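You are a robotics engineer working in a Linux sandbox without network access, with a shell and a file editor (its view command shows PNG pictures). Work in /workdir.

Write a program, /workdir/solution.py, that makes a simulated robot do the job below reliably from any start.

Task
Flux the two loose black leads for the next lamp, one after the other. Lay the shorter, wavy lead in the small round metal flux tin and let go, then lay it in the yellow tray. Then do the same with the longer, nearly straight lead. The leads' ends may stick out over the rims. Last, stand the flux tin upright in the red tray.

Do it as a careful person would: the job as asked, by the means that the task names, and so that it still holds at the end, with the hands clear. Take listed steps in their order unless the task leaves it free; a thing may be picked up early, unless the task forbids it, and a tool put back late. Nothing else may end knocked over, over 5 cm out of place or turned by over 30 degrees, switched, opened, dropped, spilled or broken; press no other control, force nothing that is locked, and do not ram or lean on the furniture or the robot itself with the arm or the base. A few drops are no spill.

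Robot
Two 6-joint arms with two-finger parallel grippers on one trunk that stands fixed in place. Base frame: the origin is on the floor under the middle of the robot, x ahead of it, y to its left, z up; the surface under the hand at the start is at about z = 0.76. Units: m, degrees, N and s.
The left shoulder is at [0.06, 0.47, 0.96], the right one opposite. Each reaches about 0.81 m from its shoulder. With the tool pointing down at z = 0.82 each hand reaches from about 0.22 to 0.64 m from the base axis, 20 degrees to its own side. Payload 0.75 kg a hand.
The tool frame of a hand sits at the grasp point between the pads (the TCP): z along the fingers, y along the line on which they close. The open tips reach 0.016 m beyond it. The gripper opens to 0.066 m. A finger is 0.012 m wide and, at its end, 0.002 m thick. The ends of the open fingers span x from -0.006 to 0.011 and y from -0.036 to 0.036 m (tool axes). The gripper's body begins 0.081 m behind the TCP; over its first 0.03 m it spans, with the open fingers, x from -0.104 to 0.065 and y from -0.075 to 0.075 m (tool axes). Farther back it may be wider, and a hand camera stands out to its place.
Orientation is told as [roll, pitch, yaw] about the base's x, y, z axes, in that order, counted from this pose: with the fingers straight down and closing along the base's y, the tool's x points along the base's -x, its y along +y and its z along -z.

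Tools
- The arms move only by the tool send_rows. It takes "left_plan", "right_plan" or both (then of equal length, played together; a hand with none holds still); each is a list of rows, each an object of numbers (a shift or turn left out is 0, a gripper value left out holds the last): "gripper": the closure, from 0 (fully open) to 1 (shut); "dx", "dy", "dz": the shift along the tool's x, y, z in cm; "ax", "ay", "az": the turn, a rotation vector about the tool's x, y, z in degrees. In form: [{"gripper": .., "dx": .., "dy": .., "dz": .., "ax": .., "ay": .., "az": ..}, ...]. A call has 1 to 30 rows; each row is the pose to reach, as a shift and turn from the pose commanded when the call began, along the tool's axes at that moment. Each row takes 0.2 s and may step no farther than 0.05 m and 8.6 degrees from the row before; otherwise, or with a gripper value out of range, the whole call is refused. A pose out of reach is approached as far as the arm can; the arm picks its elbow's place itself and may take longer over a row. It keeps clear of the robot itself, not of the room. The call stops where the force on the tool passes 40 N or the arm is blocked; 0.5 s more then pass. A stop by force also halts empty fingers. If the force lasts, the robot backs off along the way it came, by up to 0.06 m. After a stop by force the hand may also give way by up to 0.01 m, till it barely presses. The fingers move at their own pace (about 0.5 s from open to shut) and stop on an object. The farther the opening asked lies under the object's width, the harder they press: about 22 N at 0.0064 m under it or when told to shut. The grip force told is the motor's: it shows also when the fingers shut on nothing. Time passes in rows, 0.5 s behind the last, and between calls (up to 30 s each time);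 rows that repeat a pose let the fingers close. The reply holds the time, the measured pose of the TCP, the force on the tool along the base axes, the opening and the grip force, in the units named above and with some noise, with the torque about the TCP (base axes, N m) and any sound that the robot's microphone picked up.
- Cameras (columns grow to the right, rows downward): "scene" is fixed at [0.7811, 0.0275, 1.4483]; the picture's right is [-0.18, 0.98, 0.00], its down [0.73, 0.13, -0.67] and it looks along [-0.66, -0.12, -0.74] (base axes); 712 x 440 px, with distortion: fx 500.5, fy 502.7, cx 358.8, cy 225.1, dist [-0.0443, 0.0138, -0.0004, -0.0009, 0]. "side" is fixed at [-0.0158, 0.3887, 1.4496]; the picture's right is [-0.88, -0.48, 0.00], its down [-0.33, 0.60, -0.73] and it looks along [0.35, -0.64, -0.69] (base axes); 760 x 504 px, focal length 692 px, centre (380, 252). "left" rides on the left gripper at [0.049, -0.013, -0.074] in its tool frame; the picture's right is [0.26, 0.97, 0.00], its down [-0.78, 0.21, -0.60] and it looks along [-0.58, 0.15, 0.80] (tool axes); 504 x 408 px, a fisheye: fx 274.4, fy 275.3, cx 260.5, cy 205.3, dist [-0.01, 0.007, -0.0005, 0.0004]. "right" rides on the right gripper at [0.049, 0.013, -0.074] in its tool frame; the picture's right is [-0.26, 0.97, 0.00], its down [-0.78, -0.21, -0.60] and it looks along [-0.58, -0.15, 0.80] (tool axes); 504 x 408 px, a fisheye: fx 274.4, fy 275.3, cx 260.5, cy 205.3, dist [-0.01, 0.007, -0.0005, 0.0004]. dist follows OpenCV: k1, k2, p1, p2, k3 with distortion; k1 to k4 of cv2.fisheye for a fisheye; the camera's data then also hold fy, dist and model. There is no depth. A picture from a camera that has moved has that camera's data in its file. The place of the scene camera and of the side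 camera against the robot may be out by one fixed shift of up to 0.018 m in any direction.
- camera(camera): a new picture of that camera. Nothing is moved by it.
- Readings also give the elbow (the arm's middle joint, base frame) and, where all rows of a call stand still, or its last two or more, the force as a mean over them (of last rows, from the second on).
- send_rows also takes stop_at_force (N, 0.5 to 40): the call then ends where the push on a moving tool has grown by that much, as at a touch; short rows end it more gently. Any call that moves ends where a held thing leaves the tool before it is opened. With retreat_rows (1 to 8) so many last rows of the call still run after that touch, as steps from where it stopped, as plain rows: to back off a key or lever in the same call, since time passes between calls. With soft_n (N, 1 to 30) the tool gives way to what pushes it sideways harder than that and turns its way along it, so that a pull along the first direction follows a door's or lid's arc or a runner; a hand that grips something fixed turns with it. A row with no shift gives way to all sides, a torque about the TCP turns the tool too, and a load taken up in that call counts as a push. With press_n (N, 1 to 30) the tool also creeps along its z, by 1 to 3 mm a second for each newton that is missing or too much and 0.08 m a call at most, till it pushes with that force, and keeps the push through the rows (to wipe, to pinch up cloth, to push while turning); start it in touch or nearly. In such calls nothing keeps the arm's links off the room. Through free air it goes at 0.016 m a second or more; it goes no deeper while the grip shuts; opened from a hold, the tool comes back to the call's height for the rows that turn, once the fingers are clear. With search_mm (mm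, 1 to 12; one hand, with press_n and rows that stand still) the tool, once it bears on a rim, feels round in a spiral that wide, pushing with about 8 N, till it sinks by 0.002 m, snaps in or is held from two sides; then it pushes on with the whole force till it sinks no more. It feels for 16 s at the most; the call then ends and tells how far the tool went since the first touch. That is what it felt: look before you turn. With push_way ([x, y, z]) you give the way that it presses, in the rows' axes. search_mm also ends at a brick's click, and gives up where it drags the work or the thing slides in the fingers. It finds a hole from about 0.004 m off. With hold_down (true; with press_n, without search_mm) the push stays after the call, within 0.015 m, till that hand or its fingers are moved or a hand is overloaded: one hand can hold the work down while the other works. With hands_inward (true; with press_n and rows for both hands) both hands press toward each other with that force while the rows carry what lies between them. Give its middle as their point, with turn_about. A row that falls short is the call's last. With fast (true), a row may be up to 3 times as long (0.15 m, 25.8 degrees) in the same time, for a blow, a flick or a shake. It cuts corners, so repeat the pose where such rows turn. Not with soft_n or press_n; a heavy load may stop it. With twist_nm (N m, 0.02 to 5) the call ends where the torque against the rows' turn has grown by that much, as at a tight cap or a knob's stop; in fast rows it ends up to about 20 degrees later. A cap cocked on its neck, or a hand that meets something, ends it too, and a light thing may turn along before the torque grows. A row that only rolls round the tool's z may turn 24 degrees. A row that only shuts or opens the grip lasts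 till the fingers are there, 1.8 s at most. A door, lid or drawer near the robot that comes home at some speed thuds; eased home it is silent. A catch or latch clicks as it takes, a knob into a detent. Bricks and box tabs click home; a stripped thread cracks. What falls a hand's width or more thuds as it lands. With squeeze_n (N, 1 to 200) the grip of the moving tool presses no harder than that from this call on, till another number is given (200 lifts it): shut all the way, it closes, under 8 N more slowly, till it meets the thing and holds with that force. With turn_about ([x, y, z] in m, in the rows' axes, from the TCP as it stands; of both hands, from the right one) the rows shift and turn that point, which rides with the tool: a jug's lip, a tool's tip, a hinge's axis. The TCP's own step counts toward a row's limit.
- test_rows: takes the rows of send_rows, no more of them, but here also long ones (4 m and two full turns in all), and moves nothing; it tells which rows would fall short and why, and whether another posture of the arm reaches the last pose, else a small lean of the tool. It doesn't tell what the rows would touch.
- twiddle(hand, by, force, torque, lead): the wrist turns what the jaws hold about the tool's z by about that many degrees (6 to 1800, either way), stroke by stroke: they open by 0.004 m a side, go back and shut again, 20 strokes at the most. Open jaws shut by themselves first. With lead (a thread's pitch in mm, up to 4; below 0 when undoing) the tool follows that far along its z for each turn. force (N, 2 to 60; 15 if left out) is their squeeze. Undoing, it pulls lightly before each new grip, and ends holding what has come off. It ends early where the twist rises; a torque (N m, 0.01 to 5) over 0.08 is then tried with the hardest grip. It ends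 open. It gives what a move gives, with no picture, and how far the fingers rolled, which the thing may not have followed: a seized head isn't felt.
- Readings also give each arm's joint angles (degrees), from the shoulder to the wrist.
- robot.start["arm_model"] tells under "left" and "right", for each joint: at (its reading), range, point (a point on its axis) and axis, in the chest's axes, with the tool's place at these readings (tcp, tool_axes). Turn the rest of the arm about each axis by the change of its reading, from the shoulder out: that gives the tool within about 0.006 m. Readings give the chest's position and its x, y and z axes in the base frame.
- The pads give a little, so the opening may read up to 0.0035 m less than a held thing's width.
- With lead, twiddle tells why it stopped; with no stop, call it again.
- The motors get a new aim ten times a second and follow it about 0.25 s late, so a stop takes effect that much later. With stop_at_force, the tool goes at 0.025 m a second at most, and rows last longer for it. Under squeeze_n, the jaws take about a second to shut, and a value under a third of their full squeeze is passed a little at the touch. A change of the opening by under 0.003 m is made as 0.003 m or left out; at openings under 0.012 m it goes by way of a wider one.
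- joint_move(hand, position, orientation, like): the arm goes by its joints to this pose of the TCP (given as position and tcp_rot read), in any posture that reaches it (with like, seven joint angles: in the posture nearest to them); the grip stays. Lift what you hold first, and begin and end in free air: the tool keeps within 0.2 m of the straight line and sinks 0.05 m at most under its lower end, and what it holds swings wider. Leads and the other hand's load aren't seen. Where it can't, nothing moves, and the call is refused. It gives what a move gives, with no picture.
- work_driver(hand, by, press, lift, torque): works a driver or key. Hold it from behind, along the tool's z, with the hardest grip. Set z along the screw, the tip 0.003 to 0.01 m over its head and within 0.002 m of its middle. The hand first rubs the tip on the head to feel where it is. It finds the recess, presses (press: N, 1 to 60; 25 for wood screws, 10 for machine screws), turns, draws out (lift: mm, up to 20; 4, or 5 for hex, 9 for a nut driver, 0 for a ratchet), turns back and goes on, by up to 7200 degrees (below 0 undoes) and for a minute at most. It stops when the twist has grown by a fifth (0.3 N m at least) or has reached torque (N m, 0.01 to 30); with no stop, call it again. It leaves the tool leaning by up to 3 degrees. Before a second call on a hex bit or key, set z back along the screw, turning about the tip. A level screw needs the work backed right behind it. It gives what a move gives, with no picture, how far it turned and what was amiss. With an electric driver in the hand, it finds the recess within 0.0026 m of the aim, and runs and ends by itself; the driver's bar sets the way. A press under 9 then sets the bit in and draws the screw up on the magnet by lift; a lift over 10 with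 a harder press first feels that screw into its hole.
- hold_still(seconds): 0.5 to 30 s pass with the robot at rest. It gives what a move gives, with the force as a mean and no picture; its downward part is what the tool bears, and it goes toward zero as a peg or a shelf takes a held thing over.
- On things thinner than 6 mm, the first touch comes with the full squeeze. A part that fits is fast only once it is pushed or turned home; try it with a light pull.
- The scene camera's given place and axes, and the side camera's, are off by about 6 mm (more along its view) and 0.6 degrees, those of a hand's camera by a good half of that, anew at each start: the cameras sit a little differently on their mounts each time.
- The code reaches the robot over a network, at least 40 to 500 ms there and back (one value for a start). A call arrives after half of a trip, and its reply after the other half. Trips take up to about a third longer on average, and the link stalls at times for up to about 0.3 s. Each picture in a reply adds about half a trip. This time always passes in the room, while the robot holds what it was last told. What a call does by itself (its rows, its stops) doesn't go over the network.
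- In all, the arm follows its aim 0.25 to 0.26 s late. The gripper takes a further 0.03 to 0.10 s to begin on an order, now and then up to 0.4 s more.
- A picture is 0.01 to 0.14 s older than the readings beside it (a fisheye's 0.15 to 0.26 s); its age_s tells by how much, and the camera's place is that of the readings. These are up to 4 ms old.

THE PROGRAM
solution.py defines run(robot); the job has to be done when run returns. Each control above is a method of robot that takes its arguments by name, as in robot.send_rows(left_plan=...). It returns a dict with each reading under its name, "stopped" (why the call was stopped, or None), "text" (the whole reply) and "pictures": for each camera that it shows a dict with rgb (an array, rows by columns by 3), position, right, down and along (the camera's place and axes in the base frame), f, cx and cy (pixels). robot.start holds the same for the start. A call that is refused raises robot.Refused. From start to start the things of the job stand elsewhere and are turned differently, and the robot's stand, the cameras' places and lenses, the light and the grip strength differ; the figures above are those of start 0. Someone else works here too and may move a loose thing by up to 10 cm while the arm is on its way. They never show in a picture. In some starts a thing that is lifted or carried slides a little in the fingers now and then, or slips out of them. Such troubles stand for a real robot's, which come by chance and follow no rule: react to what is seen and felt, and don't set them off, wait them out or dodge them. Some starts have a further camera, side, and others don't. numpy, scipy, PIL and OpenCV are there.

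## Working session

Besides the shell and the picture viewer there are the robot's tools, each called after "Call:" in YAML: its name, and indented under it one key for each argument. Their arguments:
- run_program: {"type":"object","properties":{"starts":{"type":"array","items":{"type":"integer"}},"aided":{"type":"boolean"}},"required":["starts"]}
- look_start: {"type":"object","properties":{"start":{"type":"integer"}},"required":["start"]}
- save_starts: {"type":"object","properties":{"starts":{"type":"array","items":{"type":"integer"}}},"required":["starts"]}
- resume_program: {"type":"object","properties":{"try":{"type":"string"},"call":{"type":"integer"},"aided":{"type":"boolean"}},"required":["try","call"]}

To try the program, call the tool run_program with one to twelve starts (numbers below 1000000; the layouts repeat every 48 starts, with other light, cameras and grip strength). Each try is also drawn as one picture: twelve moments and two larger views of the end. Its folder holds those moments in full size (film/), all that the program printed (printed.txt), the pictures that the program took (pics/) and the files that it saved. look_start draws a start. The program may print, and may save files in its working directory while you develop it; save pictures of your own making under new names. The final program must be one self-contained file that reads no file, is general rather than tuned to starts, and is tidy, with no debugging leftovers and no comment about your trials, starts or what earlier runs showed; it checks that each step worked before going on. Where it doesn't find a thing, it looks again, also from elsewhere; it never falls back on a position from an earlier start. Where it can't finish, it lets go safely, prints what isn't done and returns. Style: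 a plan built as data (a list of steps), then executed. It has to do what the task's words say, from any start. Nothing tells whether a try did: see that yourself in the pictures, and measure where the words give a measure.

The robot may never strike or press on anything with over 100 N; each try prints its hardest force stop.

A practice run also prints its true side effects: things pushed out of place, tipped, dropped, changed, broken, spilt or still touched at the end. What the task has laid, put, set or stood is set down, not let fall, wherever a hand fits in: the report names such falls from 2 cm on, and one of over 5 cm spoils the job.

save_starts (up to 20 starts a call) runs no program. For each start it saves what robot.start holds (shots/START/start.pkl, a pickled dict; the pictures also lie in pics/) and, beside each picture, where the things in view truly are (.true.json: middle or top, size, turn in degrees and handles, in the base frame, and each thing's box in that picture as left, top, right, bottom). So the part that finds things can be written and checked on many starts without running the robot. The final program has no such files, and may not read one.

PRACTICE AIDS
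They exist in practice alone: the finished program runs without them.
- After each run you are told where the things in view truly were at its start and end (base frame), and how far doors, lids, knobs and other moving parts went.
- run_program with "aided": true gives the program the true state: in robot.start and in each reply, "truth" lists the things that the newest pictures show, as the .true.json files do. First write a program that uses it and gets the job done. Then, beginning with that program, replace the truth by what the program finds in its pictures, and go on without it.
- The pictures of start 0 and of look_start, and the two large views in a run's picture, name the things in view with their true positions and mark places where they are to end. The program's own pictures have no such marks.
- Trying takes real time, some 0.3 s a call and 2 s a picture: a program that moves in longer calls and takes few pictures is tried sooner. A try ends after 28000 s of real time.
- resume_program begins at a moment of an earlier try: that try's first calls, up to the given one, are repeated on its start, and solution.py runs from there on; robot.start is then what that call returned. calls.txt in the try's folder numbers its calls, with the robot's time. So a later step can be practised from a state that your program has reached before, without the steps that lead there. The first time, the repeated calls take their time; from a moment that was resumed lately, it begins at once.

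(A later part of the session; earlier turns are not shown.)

```bash
cd /workdir; cat src/c_things.py
```

```text
# ---------------------------------------------------------------- the things, and how they are found

@dataclass
class Sighting:
    pose: Pose
    quality: float
    seen: float

    def worth(self):
        return self.quality + 0.5 * min(self.seen, 0.7)


def box_around(point, half):
    return point[:2] - half, point[:2] + half


class Lead:
    """A stiff black lead: bare end, red cores, sheath, red cores, plug. Its x axis runs along it to the plug."""
    RADIUS = 0.0018
    DIRECTIONS = 12
    GOOD = 0.72
    BITE, ROLLS, STANDS = 0.008, (0, -7, 7, -17, 17, -30, 30), False
    STEREO = True

    def __init__(self, name, course_mm, balance_mm):
        """course_mm: the middle line as it lies on the bench; its second point and the last but two end the sheath."""
        self.name, self.pose, self.witness = name, None, None
        course = np.array(course_mm) / 1000
        knots = np.r_[0, np.cumsum(length(np.diff(course, axis=0)))]
        self.curve = CubicSpline(knots, course)
        self.sheath = np.arange(knots[1], knots[-3], 0.004)
        self.cores = np.array([[0.003, knots[1]], knots[-3:-1]])
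        self.plug = np.linspace(knots[-2] + 0.003, knots[-1] - 0.002, 3)
        along = np.linspace(0, knots[-1], 90)
        self.body = self.curve(along)
        self.radii = np.where(along > knots[-2], 2 * self.RADIUS, self.RADIUS)
        self.beyond = np.vstack([self.curve(end) + np.outer([0.008, 0.012, 0.016], sign * self.curve(end, 1))
                                 for end, sign in ((0, -1), (knots[-1], 1))])
        self.balance = np.array(balance_mm) / 1000
        self.middle = along[length(self.body - self.balance).argmin()]

    def at(self, pose, along):
        """Points and tangents, at distances along the lead."""
        return pose.apply(self.curve(along)), unit(self.curve(along, 1)) @ pose.R.T

    def anchors(self):
        """Where the lead can be pinched, its direction there, and a cost for the distance from its balance."""
        along = self.sheath[1:-1]
        bend = length(self.curve(along, 2))
        return *self.at(self.pose, along), ((along - self.middle) / 0.02) ** 2 + bend / 25

    def layings(self, hold):
        """Ways to lay the held lead along the base's x axis: attitudes, shifts along it, and costs."""
        hanging = TOOL_DOWN @ hold.R
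        level = turn(1, np.degrees(np.arcsin(hanging[2, 0]))) @ turn(2, -heading(hanging[:, 0])) @ hanging
        slope, offset = np.array([(0, 0), (-9, 0), (9, 0), (-11, 0.012), (-11, 0.022), (11, -0.022), (11, -0.032)]).T
        index, roll = combinations(range(len(slope)), (0, -12, 12, -24, 24, -36, 36))
        return turn(1, slope[index]) @ turn(0, roll) @ level, offset[index], abs(slope[index]) / 11

    @staticmethod
    def darkness(line, left, right):
        """How much darker than both its flanks a line is, in the red or the green channel."""
        flank = np.minimum(left, right)[..., :2]
        return ((flank - line[..., :2]) / (flank + 25)).max(-1)

    @staticmethod
    def redness(rgb):
        return (rgb[..., 0] - rgb[..., 1]) / (rgb[..., 0] + rgb[..., 1] + 30)

    @staticmethod
    def scales(view, point):
        """How far from the lead its flanks are taken, and how much of its contrast this camera keeps."""
        pixel = view.pixel_size(point)
        return max(0.0036, 2.4 * pixel), min(1.0, 0.0011 / pixel)

    def dark_profiles(self, view, points, tangents, offsets, flank=0.0):
        usual, sharpness = self.scales(view, points.mean(0))
        across = view.across(points, tangents)
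        colours, seen = zip(*(view.profiles(points, across, np.asarray(offsets) + s * max(usual, flank))
                              for s in (0, -1, 1)))
        return across, self.darkness(*colours) / sharpness, np.all(seen, 0)

    def red_profile(self, view, points, tangents):
        flank, sharpness = self.scales(view, points.mean(0))
        offsets = [-1.5 * flank, 1.5 * flank, -0.0015, 0.0, 0.0015]
        rgb, seen = view.profiles(points, view.across(points, tangents), offsets)
        red = self.redness(rgb)
        return (red[:, 2:].max(1) - red[:, :2].max(1)) / sharpness, seen.all(1)

    def measure(self, view, pose, reach):
        points, tangents = self.at(pose, self.sheath)
        offsets = np.linspace(-reach, reach, 25)
        across, dark, seen = self.dark_profiles(view, points, tangents, offsets)
        found, dark = best_offsets(dark * seen, offsets, reach)
        parts = [(points, across, found, ramp(dark, 0.06, 0.25))]
        shifts = np.linspace(-2 * reach, 2 * reach, 25)
        for end, sign in ((self.cores[0, 1], -1), (self.cores[1, 0], 1)):
            point, tangent = self.at(pose, np.array([end]))
            (red, seen), (black, also) = (
                self.red_profile(view, point + (shifts + s * sign * 0.002)[:, None] * tangent, tangent) for s in (1, -1))
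            found, rise = best_offsets(((ramp(red, 0, 0.3) - ramp(black, 0, 0.3)) * seen * also)[None], shifts, 2 * reach)
            onward = np.cross(unit(point - view.eye), view.across(point, tangent))
            parts.append((point, onward, found * (onward * tangent).sum(), 2 * ramp(rise, 0.15, 0.5)))
        return joined(parts)

    def judge(self, view, pose):
        """How well the picture shows the lead at this pose."""
        near = [-0.0007, 0.0, 0.0007]
        _, dark, seen = self.dark_profiles(view, *self.at(pose, self.sheath), near)
        seen = seen.all(1)
        quality = (ramp(dark.max(1), 0.04, 0.22) * seen).sum() / max(seen.sum(), 8)
        for core in self.cores:
            red, shown = self.red_profile(view, *self.at(pose, np.linspace(*core, 5)[1:-1]))
            quality -= 0.1 * (1 - ramp(red.mean(), 0.02, 0.1)) if shown.all() else 0.04
        _, dark, shown = self.dark_profiles(view, *self.at(pose, self.plug), [-0.0018, 0.0018], 0.009)
        quality -= 0.1 * (1 - ramp(dark.min(1).mean(), 0.05, 0.25)) if shown.all() else 0.04
        beyond = pose.apply(self.beyond)
        _, dark, shown = self.dark_profiles(view, beyond, np.repeat(beyond[[2, 5]] - beyond[[0, 3]], 3, 0), near)
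        quality -= 0.15 * (ramp(dark, 0.06, 0.25) * shown).max(1).mean()
        return quality, seen.mean()

    def refine(self, views, pose, slack, reaches=(0.006, 0.005, 0.004, 0.003, 0.002, 0.002)):
        pose = fit_pose(pose, lambda at, reach: joined(self.measure(v, at, reach) for v in views), reaches, slack)
        poses = [fit_pose(pose, partial(self.measure, view), (0.002, 0.002), (0.002, 0.002, 0.0005, 0.3, 0.3, 0.5))
                 for view in views]
        quality, seen = np.array([self.judge(*pair) for pair in zip(views, poses)]).T
        return Sighting(poses[0], np.average(quality, weights=seen + 1e-6), seen.max())

    def guesses(self, view, box, height, attitudes):
        """The likeliest poses in the box, by matching the lead's shape to dark lines and red spots."""
        plan = Plan(view, box, height, 0.0015, 0.12)
        flank, sharpness = self.scales(view, plan.middle)
        spread = np.ones((3, 3), np.uint8)
        seen = cv2.erode(plan.seen.astype(np.uint8), np.ones((7, 7), np.uint8)) > 0
        dark = [cv2.dilate(np.where(seen, ramp(self.darkness(*line) / sharpness, 0.04, 0.3), 0.4).astype(np.float32),
                           spread) for line in plan.lines(plan.rgb, 1.2 * flank, self.DIRECTIONS)]
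        red = cv2.morphologyEx(self.redness(plan.rgb), cv2.MORPH_TOPHAT, np.ones((7, 7), np.uint8))
        red = cv2.dilate((1.5 * ramp(red / sharpness, 0.03, 0.12) * seen).astype(np.float32), spread, iterations=2)
        along = np.r_[self.sheath[::2], self.cores.mean(1)]
        found = []
        for attitude in attitudes:
            matches = []
            for yaw in range(0, 360, 4):
                pose = Pose(plan.middle, turn(2, yaw) @ attitude)
                points, tangents = self.at(pose, along)
                flat = view.onto(points, height)
                tangents = view.onto(points + 0.001 * tangents, height) - flat
                layers = [dark[i] for i in direction_index(tangents[:-2], self.DIRECTIONS)] + [red, red]
                score, index = peak(plan.total(layers, flat - plan.middle))
                matches.append((score, Pose(plan.place(index), pose.R)))
            found += [match for i, match in enumerate(matches)
                      if match[0] >= max(matches[i - 1][0], matches[(i + 1) % len(matches)][0])]
        return [pose for _, pose in sorted(found, key=lambda match: -match[0])]

    def find(self, view, box):
        """Looks for the lead lying flat on the bench."""
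        guesses = self.guesses(view, box, BENCH + 0.003, [np.eye(3), turn(0, 180)])[:8]
        return max((self.refine([view], guess, (0.02, 0.02, 0.001, 2, 2, 10)) for guess in guesses), key=Sighting.worth)

    def examine(self, views, containers):
        """Looks for the lead near its supposed place: flat on the bench, or else in any attitude."""
        box = box_around(self.pose.p, 0.06)
        flat = self.find(views[0], box)
        if flat.worth() > 1.2 and not self.over(flat.pose, containers):
            return flat
        attitudes = [turn(1, pitch) @ turn(0, roll) for pitch in (0, -18, 18) for roll in range(0, 360, 45)]
        guesses = self.guesses(views[0], box, BENCH + 0.02, attitudes)[:24] + [flat.pose, self.pose]
        free = max((self.refine(views, guess, (0.02, 0.02, 0.01, 15, 15, 15)) for guess in guesses), key=Sighting.worth)
        if not self.over(free.pose, containers) and flat.worth() > free.worth() - 0.1:
            return flat
        for _ in range(3):
            ray = free.pose.p - views[0].eye
            free.pose = free.pose.shifted(-ray / ray[2] * np.clip(self.gap(free.pose, containers), -0.005, 0.005))
        return free

    def over(self, pose, containers):
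        """The containers that the lead lies in or across."""
        return [container for container in containers if container.walls(pose.apply(self.body))[0].min() < -0.008]

    def gap(self, pose, containers):
        """How far the lead seems to float over the rims that it crosses, or else over the ground."""
        points = pose.apply(self.body)
        gaps, ground = [], BENCH
        for container in self.over(pose, containers):
            outside, rim, ground = container.walls(points)
            if outside.max() > 0:
                gaps.append((points[:, 2] - self.radii)[abs(outside) < 0.002].min(initial=np.inf) - rim)
        return min(gaps, default=points[:, 2].mean() - ground - 0.003)

    def follow(self, view):
        """Finds the lead again, very near its known place and at its known height."""
        return self.refine([view], self.pose, (0.01, 0.01, 0.0005, 1, 1, 4), (0.012, 0.009, 0.006, 0.004, 0.003, 0.002))

    def view_yaws(self):
        return heading(self.pose.R[:, 0]) + np.array([0, 180])

    def lies_in(self, target):
        return target.walls(self.pose.apply(np.array([np.zeros(3), self.balance])))[0].max() < -0.01

    def is_gripped(self, width):
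        return 0.001 < width < 0.009


class Container:
    """What the tin and the trays have in common."""
    STEREO = False

    def examine(self, views, containers):
        return self.find(views[0], box_around(self.pose.p, 0.06))

    def follow(self, view):
        return self.find(view, box_around(self.pose.p, 0.03))

    def view_yaws(self):
        return np.arange(0, 360, 15)


class Tin(Container):
    """The flux tin: a bright ring round a pale disc. Its origin is the middle of its rim."""
    RADIUS, HEIGHT, DEPTH = 0.0315, 0.023, 0.016
    GOOD = 0.55
    BITE, ROLLS, STANDS, ROOM = 0.011, (0,), True, 0.003
    ANGLES = np.arange(48) * np.pi / 24
    OUTWARD = np.c_[np.cos(ANGLES), np.sin(ANGLES), np.zeros(48)]
    ROUND = np.cross(UP, OUTWARD)

    def __init__(self, name):
        self.name, self.pose, self.witness = name, None, None
        self.body = np.vstack([self.RADIUS * self.OUTWARD, self.RADIUS * self.OUTWARD - self.HEIGHT * UP])
        self.radii, self.balance = np.zeros(len(self.body)), np.zeros(3)

    def anchors(self):
        """Where the wall can be pinched, and its direction there."""
        return self.pose.p + self.RADIUS * self.OUTWARD, self.ROUND, 0.0

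    def layings(self, hold):
        """Ways to stand the held tin with the hand toward the base's x axis: attitudes, shifts along it, and costs."""
        offset = np.array([0, -0.01, 0.01, -0.02, 0.02])
        return turn(2, np.full(5, -heading(hold.inverse().apply(FINGERTIP)))), offset, np.zeros(5)

    def walls(self, points):
        """How far points lie outside the wall, the height of its rim, and that of the floor inside it."""
        return length((points - self.pose.p)[..., :2]) - self.RADIUS, self.pose.p[2], self.pose.p[2] - self.DEPTH

    @staticmethod
    def glint(line, left, right):
        return (line - 0.6 * np.maximum(left, right) - 0.4 * np.minimum(left, right)) / (line + 25)

    def rim_profiles(self, view, pose, offsets):
        points = pose.apply(self.RADIUS * self.OUTWARD)
        across = view.across(points, self.ROUND @ pose.R.T)
        flank = max(0.002, 1.8 * view.pixel_size(pose.p))
        colours, seen = zip(*(view.profiles(points, across, offsets + s * flank) for s in (0, -1, 1)))
        return points, across, self.glint(*(rgb.mean(-1) for rgb in colours)), np.all(seen, 0)

    def measure(self, view, pose, reach):
        offsets = np.linspace(-reach, reach, 25)
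        points, across, glint, seen = self.rim_profiles(view, pose, offsets)
        found, glint = best_offsets(glint * seen, offsets, reach)
        return points, across, found, ramp(glint, 0.02, 0.15)

    def refine(self, view, pose, slack):
        pose = fit_pose(pose, lambda at, reach: self.measure(view, at, reach), (0.003, 0.002, 0.0015, 0.001), slack)
        _, _, glint, seen = self.rim_profiles(view, pose, np.linspace(-0.0006, 0.0006, 3))
        seen = seen.all(1)
        quality = (ramp(glint.max(1), 0.0, 0.1) * seen).sum() / max(seen.sum(), 12)
        rgb, shown = view.colours(pose.apply(self.OUTWARD * np.array([0.006, 0.012, 0.018, 0.04, 0.045])[:, None, None]))
        if shown[:3].sum() > 10 and shown[3:].sum() > 10:
            flux, round_it = np.median(rgb[:3][shown[:3]], 0), np.median(rgb[3:][shown[3:]], 0)
            quality -= 0.5 * (1 - ramp(flux[1] / (round_it[1] + 1), 1.0, 1.3))
            quality -= 0.5 * ramp(np.ptp(flux) / (flux.max() + 1), 0.35, 0.5)
        else:
            quality -= 0.5
        return Sighting(pose, quality, seen.mean())

    def find(self, view, box):
        plan = Plan(view, box, BENCH + self.HEIGHT, 0.001, 0.04)
        grey = plan.rgb.mean(-1)
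        flank = max(0.0025, 1.8 * view.pixel_size(plan.middle))
        glints = [cv2.dilate((ramp(self.glint(*line), 0.0, 0.15) * plan.seen).astype(np.float32), np.ones((2, 2)))
                  for line in plan.lines(grey, flank, 12)]
        scores = plan.total([glints[i] for i in direction_index(self.ROUND, 12)], self.RADIUS * self.OUTWARD)
        green = np.log(plan.rgb[..., 1] + 20)
        pale = cv2.blur(green, (25, 25)) - cv2.blur(green, (81, 81))
        scores += 15 * ramp(plan.inner(pale), 0.0, 0.3)
        slack = (0.02, 0.02, 0.001, 2, 2, 0.01) if view.fisheye else (0.02, 0.02, 0.001, 0.5, 0.5, 0.01)
        sightings = []
        for _ in range(8):
            _, index = peak(scores)
            cv2.circle(scores, (int(index[1]), int(index[0])), 5, 0, -1)
            sightings.append(self.refine(view, Pose(plan.place(index), np.eye(3)), slack))
        return max(sightings, key=Sighting.worth)

    def lies_in(self, target):
        return self.pose.R[2, 2] > 0.98 and target.walls(self.pose.apply(self.body))[0].max() < 0.001

    def is_gripped(self, width):
        return width < 0.009


class Tray(Container):
    """A coloured tray. Its origin is the middle of its rim, and its x axis runs along its long side."""
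    HALF, HEIGHT, DEPTH = np.array([0.07, 0.05]), 0.028, 0.025
    GOOD = 0.55
    ROOM = 0.025

    def __init__(self, name, hue):
        self.name, self.hue, self.pose, self.witness = name, hue, None, None

    def walls(self, points):
        """How far points lie outside the wall, the height of its rim, and that of the floor inside it."""
        over = abs(((points - self.pose.p) @ self.pose.R)[..., :2]) - (self.HALF - 0.002)
        return length(np.maximum(over, 0)) + np.minimum(over.max(-1), 0), self.pose.p[2], self.pose.p[2] - self.DEPTH

    def outline(self, view, pose):
        """The tray's corners, as seen on the plane of its rim, from its middle."""
        corners = np.array(list(product((-1, 1), (-1, 1))))
        rim = np.c_[corners * self.HALF, np.zeros(4)]
        foot = np.c_[corners * (self.HALF - 0.005), np.full(4, -self.HEIGHT)]
        return (view.onto(pose.apply(np.vstack([rim, foot])), pose.p[2]) - pose.p)[:, :2]

    def match(self, view, box, cell, yaws, expected):
        plan = Plan(view, box, BENCH + self.HEIGHT, cell, 0.13)
        hue, saturation, value = cv2.split(cv2.cvtColor(plan.rgb / 255, cv2.COLOR_RGB2HSV))
        coloured = (abs(wrap(hue - self.hue)) < 18) & (saturation > 0.27) & (value > 0.15)
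        votes = (np.where(coloured, 1.0, np.where(value < 0.25, -0.3, -1.0)) * plan.seen).astype(np.float32)
        x, y = np.indices(plan.size)
        best = (-np.inf,)
        for yaw in yaws:
            corners = self.outline(view, Pose(plan.middle, turn(2, yaw))) / cell + plan.margin
            shape = np.zeros((2 * plan.margin + 1,) * 2, np.float32)
            cv2.fillConvexPoly(shape, cv2.convexHull((16 * corners[:, ::-1]).round().astype(np.int32)), 1.0, shift=4)
            scores = cv2.matchTemplate(votes, shape, cv2.TM_CCORR)[:plan.size[0], :plan.size[1]] / shape.sum()
            if expected is not None:
                away = np.hypot(plan.low[0] + cell * x - expected.p[0], plan.low[1] + cell * y - expected.p[1])
                scores -= 0.5 * np.minimum(away, 0.04) + 0.0005 * abs(wrap(yaw - heading(expected.R[:, 0]), 180))
            score, index = peak(scores)
            if score > best[0]:
                best = score, index, yaw, shape
        _, (i, j), yaw, shape = best
        seen, coloured = (layer[i:i + len(shape), j:j + len(shape)] for layer in (plan.seen, coloured & plan.seen))
        around = (cv2.dilate(shape, np.ones((3, 3)), iterations=int(0.012 / cell)) - shape) * seen
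        quality = (coloured * shape).sum() / ((seen * shape).sum() + 1) - (coloured * around).sum() / (around.sum() + 1)
        return Sighting(Pose(plan.place((i, j)), turn(2, yaw)), quality, (seen * shape).sum() / shape.sum())

    def find(self, view, box):
        pose = self.match(view, box, 0.003, range(0, 180, 6), self.pose).pose
        for half, cell, yaws in ((0.03, 0.002, np.arange(-24, 25, 3)), (0.006, 0.001, np.arange(-3, 3.1))):
            sighting = self.match(view, box_around(pose.p, half), cell, heading(pose.R[:, 0]) + yaws, self.pose)
            pose = sighting.pose
        return sighting



@dataclass
class FreeSpot:
    """A place on the bench to put a thing down for a while."""
    pose: Pose
    ROOM = 0.02
```

```bash
cd /workdir; cat src/d_arm.py src/e_choose.py
```

```text
# ---------------------------------------------------------------- the arms

def clear_of_all(pose, outline, height):
    x, _, z = pose.apply(outline).min(0)
    return pose.shifted(np.maximum([PLATE_EDGE + 0.012 - x, 0, height - z], 0))


class Arm:
    """One arm. Its soft joints sag and stop short of their aim, and every move makes up for that."""
    LINKS = (0.3059, 0.3, 0.2)
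    LONGEST_REACH, LOWEST_SHOULDER = 0.59, 68.0
    JOINT_LIMITS = np.array([170.0, 100.0, 170.0, 100.0, 120.0, 170.0])
    PLAY = np.array([0.13, 1.1, 0.42, 0.1, 0.25, 0.22])
    OPEN = 0.066

    def __init__(self, robot, side):
        self.robot, self.side = robot, side
        outward = 1 if side == "left" else -1
        self.shoulder = np.array([0.06, 0.47 * outward, 0.96])
        self.parking = Pose(np.array([0.3, 0.35 * outward, 1.0]), TOOL_DOWN)
        self.read(robot.start)
        self.command = self.pose
        self.lag = {1: -self.PLAY.copy(), -1: self.PLAY.copy()}
        self.eye_shift = camera_shift(robot.start["pictures"][side], self.pose, self.width)

    def read(self, reply):
        attitude = Rotation.from_euler("xyz", reply[f"{self.side}_tcp_rot"], degrees=True).as_matrix()
        self.pose = Pose(np.array(reply[f"{self.side}_position"]), attitude @ TOOL_DOWN)
        self.push = reply[f"{self.side}_wrist_force"][2]
        self.width = reply[f"{self.side}_width"]

    def view_of(self, picture):
        view = View(picture)
        view.eye += self.pose.R @ self.eye_shift
        for side in (-1, 1):
            view.hide(self.pose.apply(on_finger(np.vstack([FINGER_OUTLINE, FINGER_CORNERS]), side, self.width)))
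        return view

    def look(self):
        return self.view_of(self.robot.camera(camera=self.side)["pictures"][self.side])

    def wrist(self, pose):
        """The wrist's heading, distance and height from the shoulder."""
        wrist = pose.p - self.LINKS[2] * pose.R[..., 2] - self.shoulder
        return heading(wrist), length(wrist[..., :2]), wrist[..., 2]

    def joints(self, pose):
        upper, fore, _ = self.LINKS
        swing, out, up = self.wrist(pose)
        elbow = np.arccos(np.clip((out ** 2 + up ** 2 - upper ** 2 - fore ** 2) / (2 * upper * fore), -1, 1))
        lift = np.arctan2(out, up) - np.arctan2(fore * np.sin(elbow), upper + fore * np.cos(elbow))
        m = (turn(2, swing) @ turn(1, np.degrees(lift + elbow))).swapaxes(-1, -2) @ pose.R
        return np.stack([swing, *np.degrees([lift, elbow, np.arctan2(m[..., 1, 2], m[..., 0, 2]),
                                             np.arccos(np.clip(m[..., 2, 2], -1, 1)),
                                             np.arctan2(m[..., 2, 1], -m[..., 2, 0])])], -1)

    def forward(self, q):
        upper = turn(2, q[0]) @ turn(1, q[1])
        fore = upper @ turn(1, q[2])
        hand = fore @ turn(2, q[3]) @ turn(1, q[4]) @ turn(2, q[5])
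        return Pose(self.shoulder + np.dot(self.LINKS, [upper[:, 2], fore[:, 2], hand[:, 2]]), hand)

    def spare_reach(self, pose):
        upper, fore, _ = self.LINKS
        _, out, up = self.wrist(pose)
        elbow = upper * turn(1, self.LOWEST_SHOULDER)[:, 2]
        farthest = np.minimum(elbow[0] + np.sqrt(fore ** 2 - np.clip(up - elbow[2], -fore, 0) ** 2),
                              np.sqrt(np.maximum(self.LONGEST_REACH ** 2 - up ** 2, 0)))
        return farthest - out

    def within_reach(self, pose):
        return pose.shifted(min(self.spare_reach(pose), 0) * turn(2, self.wrist(pose)[0])[:, 0])

    def strain(self, poses):
        """The cost of poses: for leaning, for nearing the arm's limits and for turning the hand to get there."""
        q, spare = self.joints(poses), self.spare_reach(poses)
        lean = np.degrees(np.arccos(np.clip(-poses.R[..., 2, 2], -1, 1)))
        beyond = (spare < 0) | (abs(q) > self.JOINT_LIMITS).any(-1) | (q[..., 4] < 15) | (lean > 46)
        return (IMPOSSIBLE * beyond + (lean / 15) ** 2 + 6 * ramp(-spare, -0.03, 0) ** 2
                + 3 * ramp(abs(q[..., 5]), 145, 170) + abs(q[..., 5] - self.joints(self.pose)[5]) / 120)

    def sag(self, pose):
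        return np.array([0, max(0, 4 * (self.wrist(pose)[1] - 0.34)), 0, 0, 0, 0])

    def send(self, poses, opening=None):
        for first in range(0, len(poses), 30):
            rows = []
            for pose in poses[first:first + 30]:
                step = self.command.inverse() @ pose
                rows.append(dict(zip(("dx", "dy", "dz", "ax", "ay", "az"), np.r_[100 * step.p, spin_of(step.R)].tolist())))
                if opening is not None:
                    rows[-1]["gripper"] = 1 - opening / self.OPEN
            reply = self.robot.send_rows(**{f"{self.side}_plan": rows})
            self.read(reply)
            self.command = self.pose if reply["stopped"] else pose
            if reply["stopped"]:
                raise Failed(f"the {self.side} arm was stopped: {reply['stopped']}")

    def way(self, start, goal):
        """Poses on the straight line to a goal; the hand turns the way round that its wrist allows."""
        change = self.joints(goal) - self.joints(start)
        twist = change[0] - change[5]
        twist += wrap(heading(goal.R[:, 1]) - heading(start.R[:, 1]) - twist)
        tilt = spin_of(turn(2, -twist) @ goal.R @ start.R.T)
        count = int(np.ceil(max(length(goal.p - start.p) / 0.02, np.hypot(twist, length(tilt)) / 5) - 1e-6))
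        return [Pose(start.p + part * (goal.p - start.p), turn(2, part * twist) @ spin(part * tilt) @ start.R)
                for part in np.arange(1, count + 1) / max(count, 1)]

    def follow(self, way, opening=None):
        """Goes through the poses, each joint's aim leading it by its lag, and learns these lags."""
        first = q = self.joints(self.pose)
        lead, direction, aims = wrap(self.joints(self.command) - q), np.zeros(6), []
        for pose in map(self.within_reach, way or [self.pose]):
            change = wrap(self.joints(pose) - q)
            q = q + change
            direction = np.where(abs(change) > 0.02, np.sign(change), direction)
            lead = np.where(direction == 0, lead, -self.sag(pose) - np.where(direction > 0, self.lag[1], self.lag[-1]))
            aims.append(self.forward(q + lead))
        self.send(aims + 2 * aims[-1:], opening)
        error = np.clip(wrap(self.joints(self.pose) - q), -0.6, 0.6) * (direction * (q - first) > 0.1)
        for sign in (1, -1):
            self.lag[sign] += error * np.where(direction == sign, 0.6, 0.3)

    def move(self, goal, opening=None):
        self.follow(self.way(self.pose, goal), opening)

    def travel(self, goal, outline, height, opening=None):
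        """Goes up, across and down, with an outline (tool frame) kept over a height and off the base plate."""
        across = [clear_of_all(pose, outline, height) for pose in [self.pose] + self.way(self.pose, goal)]
        self.follow(self.way(self.pose, across[0]) + across[1:] + self.way(across[-1], goal), opening)

    def grip(self, opening):
        self.send([self.command] * 4, opening)

    def sink(self, depth):
        """Goes on downward in small steps, and tells whether a touch ended that early."""
        end, free_push, held_back = self.pose.p[2] - depth, self.push, 0.0
        while self.pose.p[2] > end + 0.0007:
            before = self.pose.p[2]
            step = min(0.002, before - end + 0.0003)
            self.send([self.command.raised(-step)] * 2)
            held_back = max(0.0, held_back + step - (before - self.pose.p[2]) - 0.0003)
            if self.push > free_push + 3 or held_back > 0.002:
                self.relax()
                return True
            free_push = min(self.push, free_push + 0.5)
        return False

    def relax(self):
        """Stops pressing without moving away, by aiming at the middle of the joints' play."""
        self.send([self.forward(self.joints(self.pose) - self.sag(self.pose) - (self.lag[1] + self.lag[-1]) / 2)] * 2)

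    def park(self):
        if length(self.pose.p - self.parking.p) > 0.03:
            self.move(self.parking, self.OPEN)


# ---------------------------------------------------------------- choosing where the hand goes

HAND_BODY = np.array([[-0.104, -0.035, -0.081], [-0.104, 0.035, -0.081], [0.065, -0.03, -0.074], [0.065, 0.03, -0.074],
                      [-0.04, -0.075, -0.081], [-0.04, 0.075, -0.081], [0.02, -0.075, -0.081], [0.02, 0.075, -0.081]])
FINGER = np.vstack([FINGERTIP * [1, 0, 1], FINGERTIP + [0, 0.002, 0]] + [
    FINGERTIP + [x, min(0.002 + 0.5 * up, 0.03), -up]
    for up in (0.004, 0.009, 0.015, 0.022, 0.03, 0.04, 0.056, 0.072)
    for x in np.linspace(-0.005 - 0.38 * up, 0.005 + 0.17 * up, 3)])
NARROW, WIDE = 0.014, 0.022
NEAR, FAR = 0.003, 0.008
SIDESTEP = 0.022


def fingers(opening):
    return np.vstack([on_finger(FINGER, side, opening) for side in (-1, 1)])


def rise_needed(points, obstacles, margin, radii=0.0):
    """How far sets of points have to rise to clear the bench, the robot's base plate and the obstacles."""
    top = np.where(points[..., 0] < PLATE_EDGE + margin, PLATE_TOP, BENCH)
    for obstacle in obstacles:
        outside, rim, floor = obstacle.walls(points)
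        top = np.maximum(top, np.where(outside > margin, BENCH, np.where(outside > -margin, rim, floor)))
    return (top + radii - points[..., 2]).max(-1)


def pose_cost(arm, poses):
    """The arm's strain, and a cost for bringing the hand's body low, above all where tall equipment may stand."""
    x, y, z = np.moveaxis(poses.apply(HAND_BODY), -1, 0)
    room = (z - np.where(x < PLATE_EDGE + 0.02, PLATE_TOP, BENCH + 0.035)).min(-1)
    astray = np.maximum(ramp(x, 0.55, 0.62) * ramp(-z, -0.88, -0.82), ramp(abs(y), 0.36, 0.43) * ramp(-z, -0.94, -0.9))
    return arm.strain(poses) + IMPOSSIBLE * (room < 0.008) + 5 * ramp(-room, -0.025, -0.008) + 12 * astray.max(-1)


@dataclass
class Choice:
    cost: float
    arm: Arm = None
    tool: Pose = None
    opening: float = 0.0
    grounded: bool = False


def best_viewpoint(arm, point, yaws, height):
    """A pose from which the hand's camera sees all round a point, with the fingers at that height over it."""
    yaw, lean = combinations(yaws, (0, 10, 20, 30, 40))
    outward = turn(2, heading(point - arm.shoulder))
    attitudes = outward @ turn(1, -lean) @ outward.T @ turn(2, yaw) @ TOOL_DOWN
    poses = Pose(point - attitudes @ (FINGERTIP + [-0.025, 0, height]), attitudes)
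    rise = np.maximum(rise_needed(poses.apply(fingers(Arm.OPEN + 2 * SIDESTEP)), [], 0.015) + 0.015, 0)
    poses = poses.raised(rise)
    cost = pose_cost(arm, poses) + 50 * rise
    return Choice(cost.min(), arm, poses[cost.argmin()])


def possible_grips(arm, thing, obstacles):
    """For each way of leaning the hand, the best place to pinch the thing; the cheapest first."""
    anchors, tangents, anchor_cost = thing.anchors()
    choices = []
    for pitch, roll, flip in product(range(-30, 31, 10), thing.ROLLS, (1, -1)):
        z = -(turn(2, heading(tangents)) @ turn(0, roll) @ turn(1, pitch))[..., 2]
        y = flip * unit(np.cross(z, tangents))
        attitudes = np.stack([np.cross(y, z), y, z], -1)
        deepest = Pose(anchors + thing.BITE * z - attitudes @ FINGERTIP, attitudes)
        options = []
        for opening, opening_cost in ((WIDE, 0), (NARROW, 3)):
            points = deepest.apply(fingers(opening))
            near, far = (rise_needed(points, obstacles, margin) for margin in (NEAR, FAR))
            poses = deepest.raised(np.clip(near, 0, thing.BITE))
            cost = (pose_cost(arm, poses) + anchor_cost + opening_cost + 8 * (z * tangents).sum(-1) ** 2
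                    + 30 * ramp(near - thing.BITE, -0.0012, 0.001) + 1000 * np.maximum(near - thing.BITE, 0)
                    + 5 * ramp(far - thing.BITE, -0.0012, 0.001))
            best = cost.argmin()
            options.append(Choice(cost[best], arm, poses[best], opening, near[best] > -0.003))
        choices.append(min(options, key=lambda choice: choice.cost))
    return choices


def best_release(arm, thing, hold, target, obstacles):
    """Where to open the hand, so that the held thing lies as deep and as centrally in the target as it can."""
    attitudes, offsets, cost = thing.layings(hold)
    index, yaw = combinations(range(len(cost)), range(0, 360, 10))
    attitudes, offsets = turn(2, yaw) @ attitudes[index], offsets[index]
    lying = Pose(target.pose.p + offsets[:, None] * turn(2, yaw)[..., 0] - attitudes @ thing.balance, attitudes)
    cost = cost[index] + (offsets / target.ROOM) ** 2
    keep = arm.strain((lying @ hold.inverse()).raised(0.02)) + cost < IMPOSSIBLE
    if not keep.any():
        return Choice(IMPOSSIBLE)
    lying, cost = lying[keep], cost[keep]
    tools = lying @ hold.inverse()
    body, tips = lying.apply(thing.body[::2]), tools.apply(fingers(NARROW))
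    near, far = (np.maximum(rise_needed(body, obstacles, margin, thing.radii[::2]), rise_needed(tips, obstacles, margin))
                 for margin in (NEAR, FAR))
    others = [obstacle for obstacle in obstacles if obstacle is not target]
    crowded = rise_needed(body * [1, 1, 0], others, 0.015) > BENCH
    tools = tools.raised(near)
    cost += pose_cost(arm, tools) + 150 * (near + far + 0.1) + 2 * crowded + 6 * ramp(-body[..., 0].min(-1), -0.25, -0.2)
    best = cost.argmin()
    tool = tools[best]
    fits = [opening for opening in (WIDE, 0.03) if rise_needed(tool.apply(fingers(opening)), obstacles, FAR) < 0.001]
    return Choice(cost[best], arm, tool, max(fits, default=NARROW), thing.STANDS)


def best_grip(arms, thing, target, obstacles):
    """The grip that is best for both taking the thing and laying it in the target."""
    best = Choice(IMPOSSIBLE)
    for grip in sorted((grip for arm in arms for grip in possible_grips(arm, thing, obstacles)), key=lambda g: g.cost):
        if grip.cost + 8 > best.cost:
            break
        grip.cost += best_release(grip.arm, thing, grip.tool.inverse() @ thing.pose, target, obstacles).cost
        best = min(best, grip, key=lambda choice: choice.cost)
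    return best
```

```bash
cd /workdir; cat src/f_job.py src/z_debug.py; cat dev/build.sh dev/lib.py
```

```text
# ---------------------------------------------------------------- doing the job

@dataclass
class Step:
    thing: object
    target: object

    def __str__(self):
        return f"the {self.thing.name} into the {self.target.name}"


class Job:
    ATTEMPTS = 6
    CARRY_HEIGHT, FREE_HEIGHT = BENCH + 0.041, BENCH + 0.065
    SEARCH_POINTS = [(0.3, -0.02), (0.3, -0.18), (0.3, -0.32), (0.45, -0.28), (0.46, -0.12), (0.46, 0.05), (0.44, 0.2),
                     (0.3, 0.16)]

    def __init__(self, robot, leads, containers):
        self.robot, self.containers = robot, containers
        self.arms = [Arm(robot, side) for side in ("left", "right")]
        self.arm, self.load, self.hold = None, None, None
        pictures = robot.start["pictures"]
        self.fixed_cameras = [name for name in ("scene", "side") if name in pictures]
        views = [View(pictures[name]) for name in self.fixed_cameras] + [arm.view_of(pictures[arm.side]) for arm in self.arms]
        for thing in containers + leads:
            thing.pose = next(iter(self.sight(thing, views)), None)

    def obstacles(self, thing):
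        return [container for container in self.containers if container is not thing and container.pose is not None]

    def engage(self, arm):
        if arm is not self.arm:
            for other in self.arms:
                if other is not arm:
                    other.park()
            self.arm = arm

    def clear_hands(self):
        for arm in self.arms:
            arm.park()
        self.arm = None

    # ---- finding

    def overview(self):
        return [View(self.robot.camera(camera=name)["pictures"][name]) for name in self.fixed_cameras]

    @staticmethod
    def sight(thing, views):
        """Rough poses of a thing, the likeliest first. Places on which cameras agree count most."""
        sightings = [thing.find(view, WORK_AREA) for view in views]
        sightings = sorted((s for s in sightings if s.quality > thing.GOOD - 0.15 and s.seen > 0.25),
                           key=Sighting.worth, reverse=True)
        places = []
        while sightings:
            same = [s for s in sightings if length(s.pose.p - sightings[0].pose.p) < 0.06]
            sightings = [s for s in sightings if length(s.pose.p - same[0].pose.p) >= 0.06]
            weights = [s.worth() ** 4 for s in same]
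            places.append((sum(weights), Pose(np.average([s.pose.p for s in same], 0, weights), same[0].pose.R)))
        return [pose for _, pose in sorted(places, key=lambda place: -place[0])]

    def likely_places(self, thing):
        """Where a thing was last, then where the fixed cameras see it, then where a search with the hands does."""
        if thing.pose is not None:
            yield thing.pose
        self.clear_hands()
        yield from self.sight(thing, self.overview())
        for x, y in self.SEARCH_POINTS:
            tool = self.viewpoint(self.arms, np.array([x, y, BENCH]), np.arange(0, 360, 15), 0.14)
            self.arm.travel(tool, fingers(Arm.OPEN), self.FREE_HEIGHT, Arm.OPEN)
            yield from self.sight(thing, [self.arm.look()])

    def viewpoint(self, arms, point, yaws, height):
        """Engages the arm that sees a point best, and gives the pose from which it does."""
        choice = min((best_viewpoint(arm, point, yaws, height) for arm in arms),
                     key=lambda choice: choice.cost + 5 * (choice.arm is not self.arm))
        self.engage(choice.arm)
        return choice.tool

    def glance(self, view):
        """Takes the poses of the containers that a close view shows well."""
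        for container in self.obstacles(self.load):
            sighting = container.find(view, box_around(container.pose.p, 0.12))
            stayed = length(sighting.pose.p - container.pose.p) < 0.03
            if sighting.quality > container.GOOD + (0 if stayed else 0.15) and sighting.seen > 0.45:
                container.pose = sighting.pose

    def inspect(self, thing, arms):
        """Measures a thing from close by, and tells whether it was at its supposed place."""
        for _ in range(2):
            supposed = thing.pose
            tool = self.viewpoint(arms, supposed.p, thing.view_yaws(), 0.07)
            views = []
            for sidestep in (SIDESTEP, -SIDESTEP) if thing.STEREO else (0,):
                self.arm.travel(tool.shifted(sidestep * tool.R[:, 1]), fingers(Arm.OPEN), self.FREE_HEIGHT, Arm.OPEN)
                views.insert(0, self.arm.look())
            self.glance(views[0])
            sighting = thing.examine(views, self.obstacles(thing))
            if sighting.quality < thing.GOOD or sighting.seen < 0.3:
                return False
            thing.pose = sighting.pose
            if sighting.seen > 0.7 and length(thing.pose.p - supposed.p) < 0.04:
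                break
        thing.witness = self.arm
        return True

    def locate(self, thing):
        if thing.witness is None:
            for thing.pose in self.likely_places(thing):
                if self.inspect(thing, self.arms):
                    return
            thing.pose = None
            raise Failed(f"the {thing.name} is nowhere to be seen")

    def free_spot(self, thing, near):
        """The roomiest place in the middle of the bench, close to a point."""
        x, y = combinations(np.arange(0.29, 0.46, 0.01), np.arange(-0.25, 0.16, 0.01))
        points = np.c_[x, y, np.full_like(x, BENCH)]
        room = np.min([np.full_like(x, 0.05)] + [obstacle.walls(points)[0] for obstacle in self.obstacles(thing)], 0)
        return FreeSpot(Pose(points[(room - 0.15 * length(points - near)).argmax()], np.eye(3)))

    # ---- handling

    @staticmethod
    def moved_along(tool, before, after):
        """A pose of the tool, moved on the level as a thing has been."""
        rotation = turn(2, wrap(heading(after.R[:, 0]) - heading(before.R[:, 0]), 180))
        return Pose(before.p + (after.p - before.p) * [1, 1, 0] + rotation @ (tool.p - before.p), rotation @ tool.R)

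    def choose_grip(self, thing, target):
        """A grip, as measured by the hand that is to make it."""
        grip = best_grip(self.arms, thing, target, self.obstacles(thing))
        if grip.arm not in (None, thing.witness):
            if not self.inspect(thing, [grip.arm]):
                raise Failed(f"the {thing.name} isn't where it was")
            grip = best_grip([grip.arm], thing, target, self.obstacles(thing))
        return grip

    def take(self, thing, grip):
        arm, before = grip.arm, thing.pose
        self.engage(arm)
        arm.travel(grip.tool.raised(0.04), fingers(Arm.OPEN), self.FREE_HEIGHT, grip.opening)
        sighting = thing.follow(arm.look())
        if sighting.quality < thing.GOOD - 0.15 or length(sighting.pose.p - before.p) > 0.02:
            raise Failed(f"the {thing.name} isn't where it was")
        thing.pose, thing.witness = sighting.pose, None
        tool = self.moved_along(grip.tool, before, thing.pose)
        arm.move(tool.raised(0.02))
        arm.move(tool.raised(0.01))
        arm.sink(arm.pose.p[2] - tool.p[2] + 0.012 * grip.grounded)
        arm.grip(0.0)
        self.load, self.hold = thing, grip.tool.inverse() @ before
        self.check_load()
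        self.carry(arm.pose)

    def check_load(self):
        thing = self.load
        thing.pose = self.arm.pose @ self.hold
        if not thing.is_gripped(self.arm.width):
            self.load = None
            raise Failed(f"the {thing.name} isn't in the fingers")

    def load_outline(self):
        return np.vstack([fingers(0.0), self.hold.apply(self.load.body)])

    def carry(self, goal):
        """Carries the load low over everything, till it hangs over a goal."""
        outline = self.load_outline()
        self.arm.travel(clear_of_all(goal, outline, self.CARRY_HEIGHT), outline, self.CARRY_HEIGHT)
        self.check_load()

    def choose_release(self, target):
        release = best_release(self.arm, self.load, self.hold, target, self.obstacles(self.load))
        if release.cost >= IMPOSSIBLE:
            raise Failed(f"the {self.arm.side} hand can't reach where the {self.load.name} has to go")
        return release

    def deliver(self, target):
        """Takes the load to its target, which is measured once more on arrival, and lays it in."""
        for _ in range(4):
            release, before = self.choose_release(target), target.pose
            self.carry(release.tool.shifted(-0.03 * release.tool.R[:, 0] * [1, 1, 0]))
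            view = self.arm.look()
            if self.load.STANDS:
                view.hide(self.load.pose.apply(self.load.body))
            self.glance(view)
            sighting = target.follow(view)
            if sighting.quality < target.GOOD or sighting.seen < 0.3:
                target.witness = None
                target.pose = next(iter(self.sight(target, self.overview())), target.pose)
                continue
            target.pose = sighting.pose
            if length(target.pose.p - before.p) < 0.015:
                release.tool = self.moved_along(release.tool, before, target.pose)
                return self.lay_down(release)
        raise Failed(f"the {target.name} isn't where it was")

    def lay_down(self, release):
        arm = self.arm
        self.carry(release.tool)
        arm.move(release.tool.raised(0.009))
        arm.sink(arm.pose.p[2] - release.tool.p[2] + (0.012 if release.grounded else -0.001))
        self.check_load()
        self.load = None
        arm.grip(release.opening)
        arm.move(arm.pose.shifted(-0.02 * arm.pose.R[:, 2]))
        arm.move(arm.pose.raised(0.04))

    def transfer(self, thing, target):
        """Takes a thing to its target, or, where no hand reaches both, to a place between them."""
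        grip = self.choose_grip(thing, target)
        if grip.arm is not None:
            self.take(thing, grip)
            return self.deliver(target)
        spot = self.free_spot(thing, (thing.pose.p + target.pose.p) / 2)
        grip = self.choose_grip(thing, spot)
        if grip.arm is None:
            raise Failed(f"no hand reaches the {thing.name}")
        self.take(thing, grip)
        self.lay_down(self.choose_release(spot))

    def let_go(self):
        """Sets down whatever is still held, and lifts the hand."""
        arm = self.arm
        if self.load is not None:
            try:
                self.lay_down(self.choose_release(self.free_spot(self.load, arm.pose.p)))
            except Failed as trouble:
                print(f"While setting down: {trouble}.")
                self.load = None
        if arm is not None and arm.pose.p[2] < self.FREE_HEIGHT + 0.02:
            arm.grip(max(arm.width, NARROW))
            arm.move(arm.pose.raised(self.FREE_HEIGHT + 0.03 - arm.pose.p[2]))

    def perform(self, step):
        """Goes on till the step's thing is seen to lie in its target, and tells whether that came about."""
        thing, target = step.thing, step.target
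        for attempt in range(self.ATTEMPTS + 1):
            try:
                self.let_go()
                for container in self.containers:
                    if container is target or container.pose is None:
                        self.locate(container)
                self.locate(thing)
                if thing.lies_in(target):
                    return True
                if attempt < self.ATTEMPTS:
                    self.transfer(thing, target)
            except (Failed, self.robot.Refused) as trouble:
                print(f"Taking {step}: {trouble}.")
                thing.witness = None
        return False


def run(robot):
    wavy = Lead("wavy lead", [
        [-70.3, 1.0, 2.9], [-59.1, -3.4, 0.8], [-46.6, -8.2, -0.9], [-29.9, -12.7, -1.2], [-15.7, -13.4, -1.0],
        [-1.8, -10.7, 0.2], [11.9, -4.8, 1.4], [19.7, 1.9, 0.8], [22.9, 9.6, -0.8], [28.4, 15.1, -1.4],
        [40.5, 14.5, -1.3], [51.1, 9.9, 1.2], [57.4, 6.8, 3.1], [67.6, 1.0, 5.0]], balance_mm=(5, -1, 0))
    straight = Lead("straight lead", [
        [-89.5, -4.1, -0.6], [-66.9, -1.1, -0.8], [-37.2, 2.3, -1.0], [-11.4, 3.7, -1.1], [14.2, 3.7, -1.2],
        [40.6, 2.1, -1.1], [63.2, -0.6, -0.3], [73.3, -1.9, 0.3], [89.5, -4.1, 1.1]], balance_mm=(9, 3, -1))
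    tin, yellow_tray, red_tray = Tin("flux tin"), Tray("yellow tray", hue=48), Tray("red tray", hue=2)
    plan = [
        Step(wavy, tin),
        Step(wavy, yellow_tray),
        Step(straight, tin),
        Step(straight, yellow_tray),
        Step(tin, red_tray),
    ]
    job = Job(robot, [wavy, straight], [tin, yellow_tray, red_tray])
    undone = list(plan)
    while undone and job.perform(undone[0]):
        undone.pop(0)
    if not undone:
        lasting = list({step.thing: step for step in plan}.values())[:-1]
        for step in lasting:
            step.thing.witness = None
        undone = [step for step in lasting if not job.perform(step)]
    job.let_go()
    job.clear_hands()
    print("Not done: " + "; ".join(map(str, undone)) + "." if undone else "All done.")


# ---- development logging (not part of the final program)
import pickle as _pk, time as _time, traceback as _tb
np.set_printoptions(suppress=True, linewidth=220, precision=4)
_S = dict(robot=None, truth={}, n=0, t=0.0, calls=0, pics=0, views=[], job=None)
_NAMES = {'wavy lead': 'threaded housing wire', 'straight lead': 'connector lead', 'flux tin': 'flux tin', 'yellow tray': 'yellow parts tray', 'red tray': 'red scrap tray'}
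def _log(*a):
    with open('log.txt', 'a') as f: print(f"[{_S['calls']:3d} {_S['t']:5.1f}]", *a, file=f)
def _ps(p): return f"({p.p[0]*1000:.0f},{p.p[1]*1000:.0f},{p.p[2]*1000:.1f}) rpy{Rotation.from_matrix(p.R).as_euler('xyz', degrees=True).round(0)}"
def _ts(p): return _ps(Pose(p.p, p.R @ TOOL_DOWN))
def _tr(th):
    t = _S['truth'].get(_NAMES.get(th.name))
    return '' if t is None else f"TRUE {(np.array(t['centre'])*1000).round(0)} yaw {t.get('yaw')} tilt {t.get('tilt')} z {t.get('foot_top_z')}"
class _Robot:
    def __init__(self, r): self._r = r; self.start = r.start; self.Refused = r.Refused; self._note(r.start)
    def _note(self, reply):
        _S['t'] = reply.get('t', _S['t'])
        if reply.get('pictures'): _S['truth'] = {t['name']: t for t in reply.get('truth') or []}
    def __getattr__(self, name):
        f = getattr(self._r, name)
        def g(**kw):
            reply = f(**kw); _S['calls'] += 1; self._note(reply)
            if name == 'camera': _S['pics'] += 1
            if name == 'send_rows':
                extra = [k for k in reply if not k.startswith(('left_', 'right_', 'chest')) and k not in ('t', 'text', 'stopped', 'pictures', 'truth') and 'joints allow' not in k]
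                if extra or reply['stopped'] or 'short' in reply['text']: _log('   REPLY', reply['stopped'], {k: reply[k] for k in extra})
            return reply
        return g
def _draw(view, thing, pose, tag):
    im = np.ascontiguousarray(np.asarray(view.lens['rgb'])[:, :, ::-1])
    if view.fisheye:
        cs, _ = cv2.findContours((view.clear > 0.5).astype(np.uint8), cv2.RETR_LIST, cv2.CHAIN_APPROX_SIMPLE); cv2.drawContours(im, cs, -1, (255, 128, 0), 1)
    for th, po, col in [(c, c.pose, (255, 255, 0)) for c in _S['job'].containers if c.pose is not None and c is not thing] + [(thing, pose, (0, 255, 0))]:
        if isinstance(th, Tray):
            pts = np.c_[np.array([[1, 1], [1, -1], [-1, -1], [-1, 1], [1, 1]]) * th.HALF, np.zeros(5)]; pts = np.vstack([np.linspace(a, b, 10) for a, b in zip(pts, pts[1:])])
        else: pts = th.body[:48:2] if isinstance(th, Tin) else th.body[::4]
        for p in view.project(po.apply(pts)):
            if np.all(abs(p) < 5000): cv2.circle(im, (int(round(p[0])), int(round(p[1]))), 1, col, -1)
    _S['n'] += 1; name = f"v{_S['n']:02d}"
    cv2.putText(im, f'{name} {tag}', (4, 16), 0, 0.5, (0, 255, 255), 2); cv2.imwrite(name + '.jpg', im, [cv2.IMWRITE_JPEG_QUALITY, 92])
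    return name
def _pack(v): return dict(lens={k: x for k, x in v.lens.items() if k != 'rgb'}, png=cv2.imencode('.png', np.asarray(v.lens['rgb']))[1], eye=v.eye, clear=np.packbits(v.clear > 0.5))
def _wrap_seeing(cls, name):
    f = getattr(cls, name)
    def g(self, views, *a):
        t0 = _time.process_time(); before = self.pose; s = f(self, views, *a); vs = views if isinstance(views, list) else [views]
        n = _draw(vs[0], self, s.pose, f'{name} {self.name} q{s.quality:.2f} s{s.seen:.2f}')
        _S['views'].append(dict(id=n, kind=name, thing=self.name, before=(before.p, before.R), after=(s.pose.p, s.pose.R), views=[_pack(v) for v in vs], truth=_S['truth'],
                                containers={c.name: (c.pose.p, c.pose.R) for c in _S['job'].containers if c.pose is not None}))
        _log(f'  {n} {name} {self.name} q{s.quality:.2f} s{s.seen:.2f} {_ps(s.pose)} d{((s.pose.p-before.p)*1000).round(0)} {_time.process_time()-t0:.1f}s', _tr(self))
        return s
    setattr(cls, name, g)
for _c in (Lead, Container):
    for _n in ('examine', 'follow'): _wrap_seeing(_c, _n)
def _wrap(cls, name, pre=None, post=None):
    f = getattr(cls, name)
    def g(self, *a, **k):
        if pre: pre(self, *a, **k)
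        r = f(self, *a, **k)
        if post: post(self, r, *a, **k)
        return r
    setattr(cls, name, g)
def _follow_post(arm, r, way, opening=None):
    if way:
        e = (arm.pose.p - way[-1].p) * 1000
        if length(e) > 3: _log(f'   move {arm.side[0]} n={len(way)} err {e.round(1)} at {_ts(arm.pose)} q{arm.joints(arm.pose).round(0)}')
_wrap(Arm, 'follow', post=_follow_post)
_trace = []
_wrap(Arm, 'send', post=lambda a, r, *x, **k: _trace.append(f'{a.pose.p[2]*1000:.1f}/{a.push:.0f}'))
_wrap(Arm, 'sink', pre=lambda a, d: (_trace.clear(), _trace.append(f'{a.pose.p[2]*1000:.1f}/{a.push:.0f}')), post=lambda a, r, d: _log(f'   sink {d*1000:.0f} touch={r} tipz={a.pose.apply(FINGERTIP)[2]*1000:.1f}', ' '.join(_trace)))
_wrap(Arm, 'grip', post=lambda a, r, o: _log(f'   grip {o} -> {a.width} push {a.push} z {a.pose.p[2]*1000:.1f}'))
_wrap(Job, 'perform', pre=lambda j, s: _log(f'STEP {s}'), post=lambda j, r, s: _log(f' result {r}'))
_wrap(Job, 'take', pre=lambda j, th, g: _log(f' take {g.arm.side} cost {g.cost:.1f} {_ts(g.tool)} open {g.opening} grounded {g.grounded} anchor {((th.pose.inverse() @ g.tool).apply(FINGERTIP)*1000).round(0)}'))
_wrap(Job, 'lay_down', pre=lambda j, r: _log(f' lay cost {r.cost:.1f} {_ts(r.tool)} open {r.opening} thing {_ps(r.tool @ j.hold)} width {j.arm.width}'))
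_wrap(Job, '__init__', pre=lambda j, *a: _S.update(job=j), post=lambda j, r, robot, leads, cs: [_log(f'start {t.name}', None if t.pose is None else _ps(t.pose)) for t in leads + cs])
_finit = Failed.__init__
def _failed(self, *a): _finit(self, *a); _log(' FAILED', *a)
Failed.__init__ = _failed
_run = run
def run(robot):
    t0 = _time.time()
    try: _run(_Robot(robot))
    except Exception: _log(_tb.format_exc()); raise
    finally:
        _pk.dump(_S['views'], open('views.pkl', 'wb')); print(f"calls {_S['calls']} pics {_S['pics']} t {_S['t']} real {_time.time()-t0:.0f}")
#!/bin/sh
cd /workdir
if [ "$1" = final ]; then cat src/[a-y]_*.py > solution.py; else cat src/[a-z]_*.py > solution.py; fi
python -m py_compile solution.py && wc -l solution.py
import glob,sys
sys.path.insert(0,'/workdir/dev')
import cam as C
from mont import mont
_src=''.join(open(f).read() for f in sorted(glob.glob('/workdir/src/[a-y]_*.py')))
open('/tmp/_all.py','w').write(_src)
exec(compile(_src,'/tmp/_all.py','exec'))
np.set_printoptions(suppress=True,linewidth=200,precision=4)
WAVY=[[-70.3,1.0,2.9],[-59.1,-3.4,0.8],[-46.6,-8.2,-0.9],[-29.9,-12.7,-1.2],[-15.7,-13.4,-1.0],[-1.8,-10.7,0.2],[11.9,-4.8,1.4],[19.7,1.9,0.8],[22.9,9.6,-0.8],[28.4,15.1,-1.4],[40.5,14.5,-1.3],[51.1,9.9,1.2],[57.4,6.8,3.1],[67.6,1.0,5.0]]
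STRAIGHT=[[-89.5,-4.1,-0.6],[-66.9,-1.1,-0.8],[-37.2,2.3,-1.0],[-11.4,3.7,-1.1],[14.2,3.7,-1.2],[40.6,2.1,-1.1],[63.2,-0.6,-0.3],[73.3,-1.9,0.3],[89.5,-4.1,1.1]]
def things():
    return {'threaded housing wire':Lead('wavy',WAVY,(5,-1,0)),'connector lead':Lead('straight',STRAIGHT,(11,3,0)),'flux tin':Tin('tin'),'yellow parts tray':Tray('yellow',48),'red scrap tray':Tray('red',2)}
YOFF={'threaded housing wire':-3.7,'connector lead':166,'flux tin':0,'yellow parts tray':0,'red scrap tray':0}
def draw(im,view,thing,pose,col=(0,255,0),s=1):
    if isinstance(thing,Tray):
        pts=np.array([[1,1],[1,-1],[-1,-1],[-1,1],[1,1]])*thing.HALF; pts=np.c_[pts,np.zeros(5)]
        pts=np.vstack([np.linspace(a,b,10) for a,b in zip(pts,pts[1:])])
    elif isinstance(thing,Tin): pts=thing.body[:48]
    else: pts=thing.body[::2]
    for p in view.project(pose.apply(pts)):
        if np.all(abs(p)<5000): cv2.circle(im,(int(round(p[0]*s+(s-1)/2)),int(round(p[1]*s+(s-1)/2))),1,col,-1)
```

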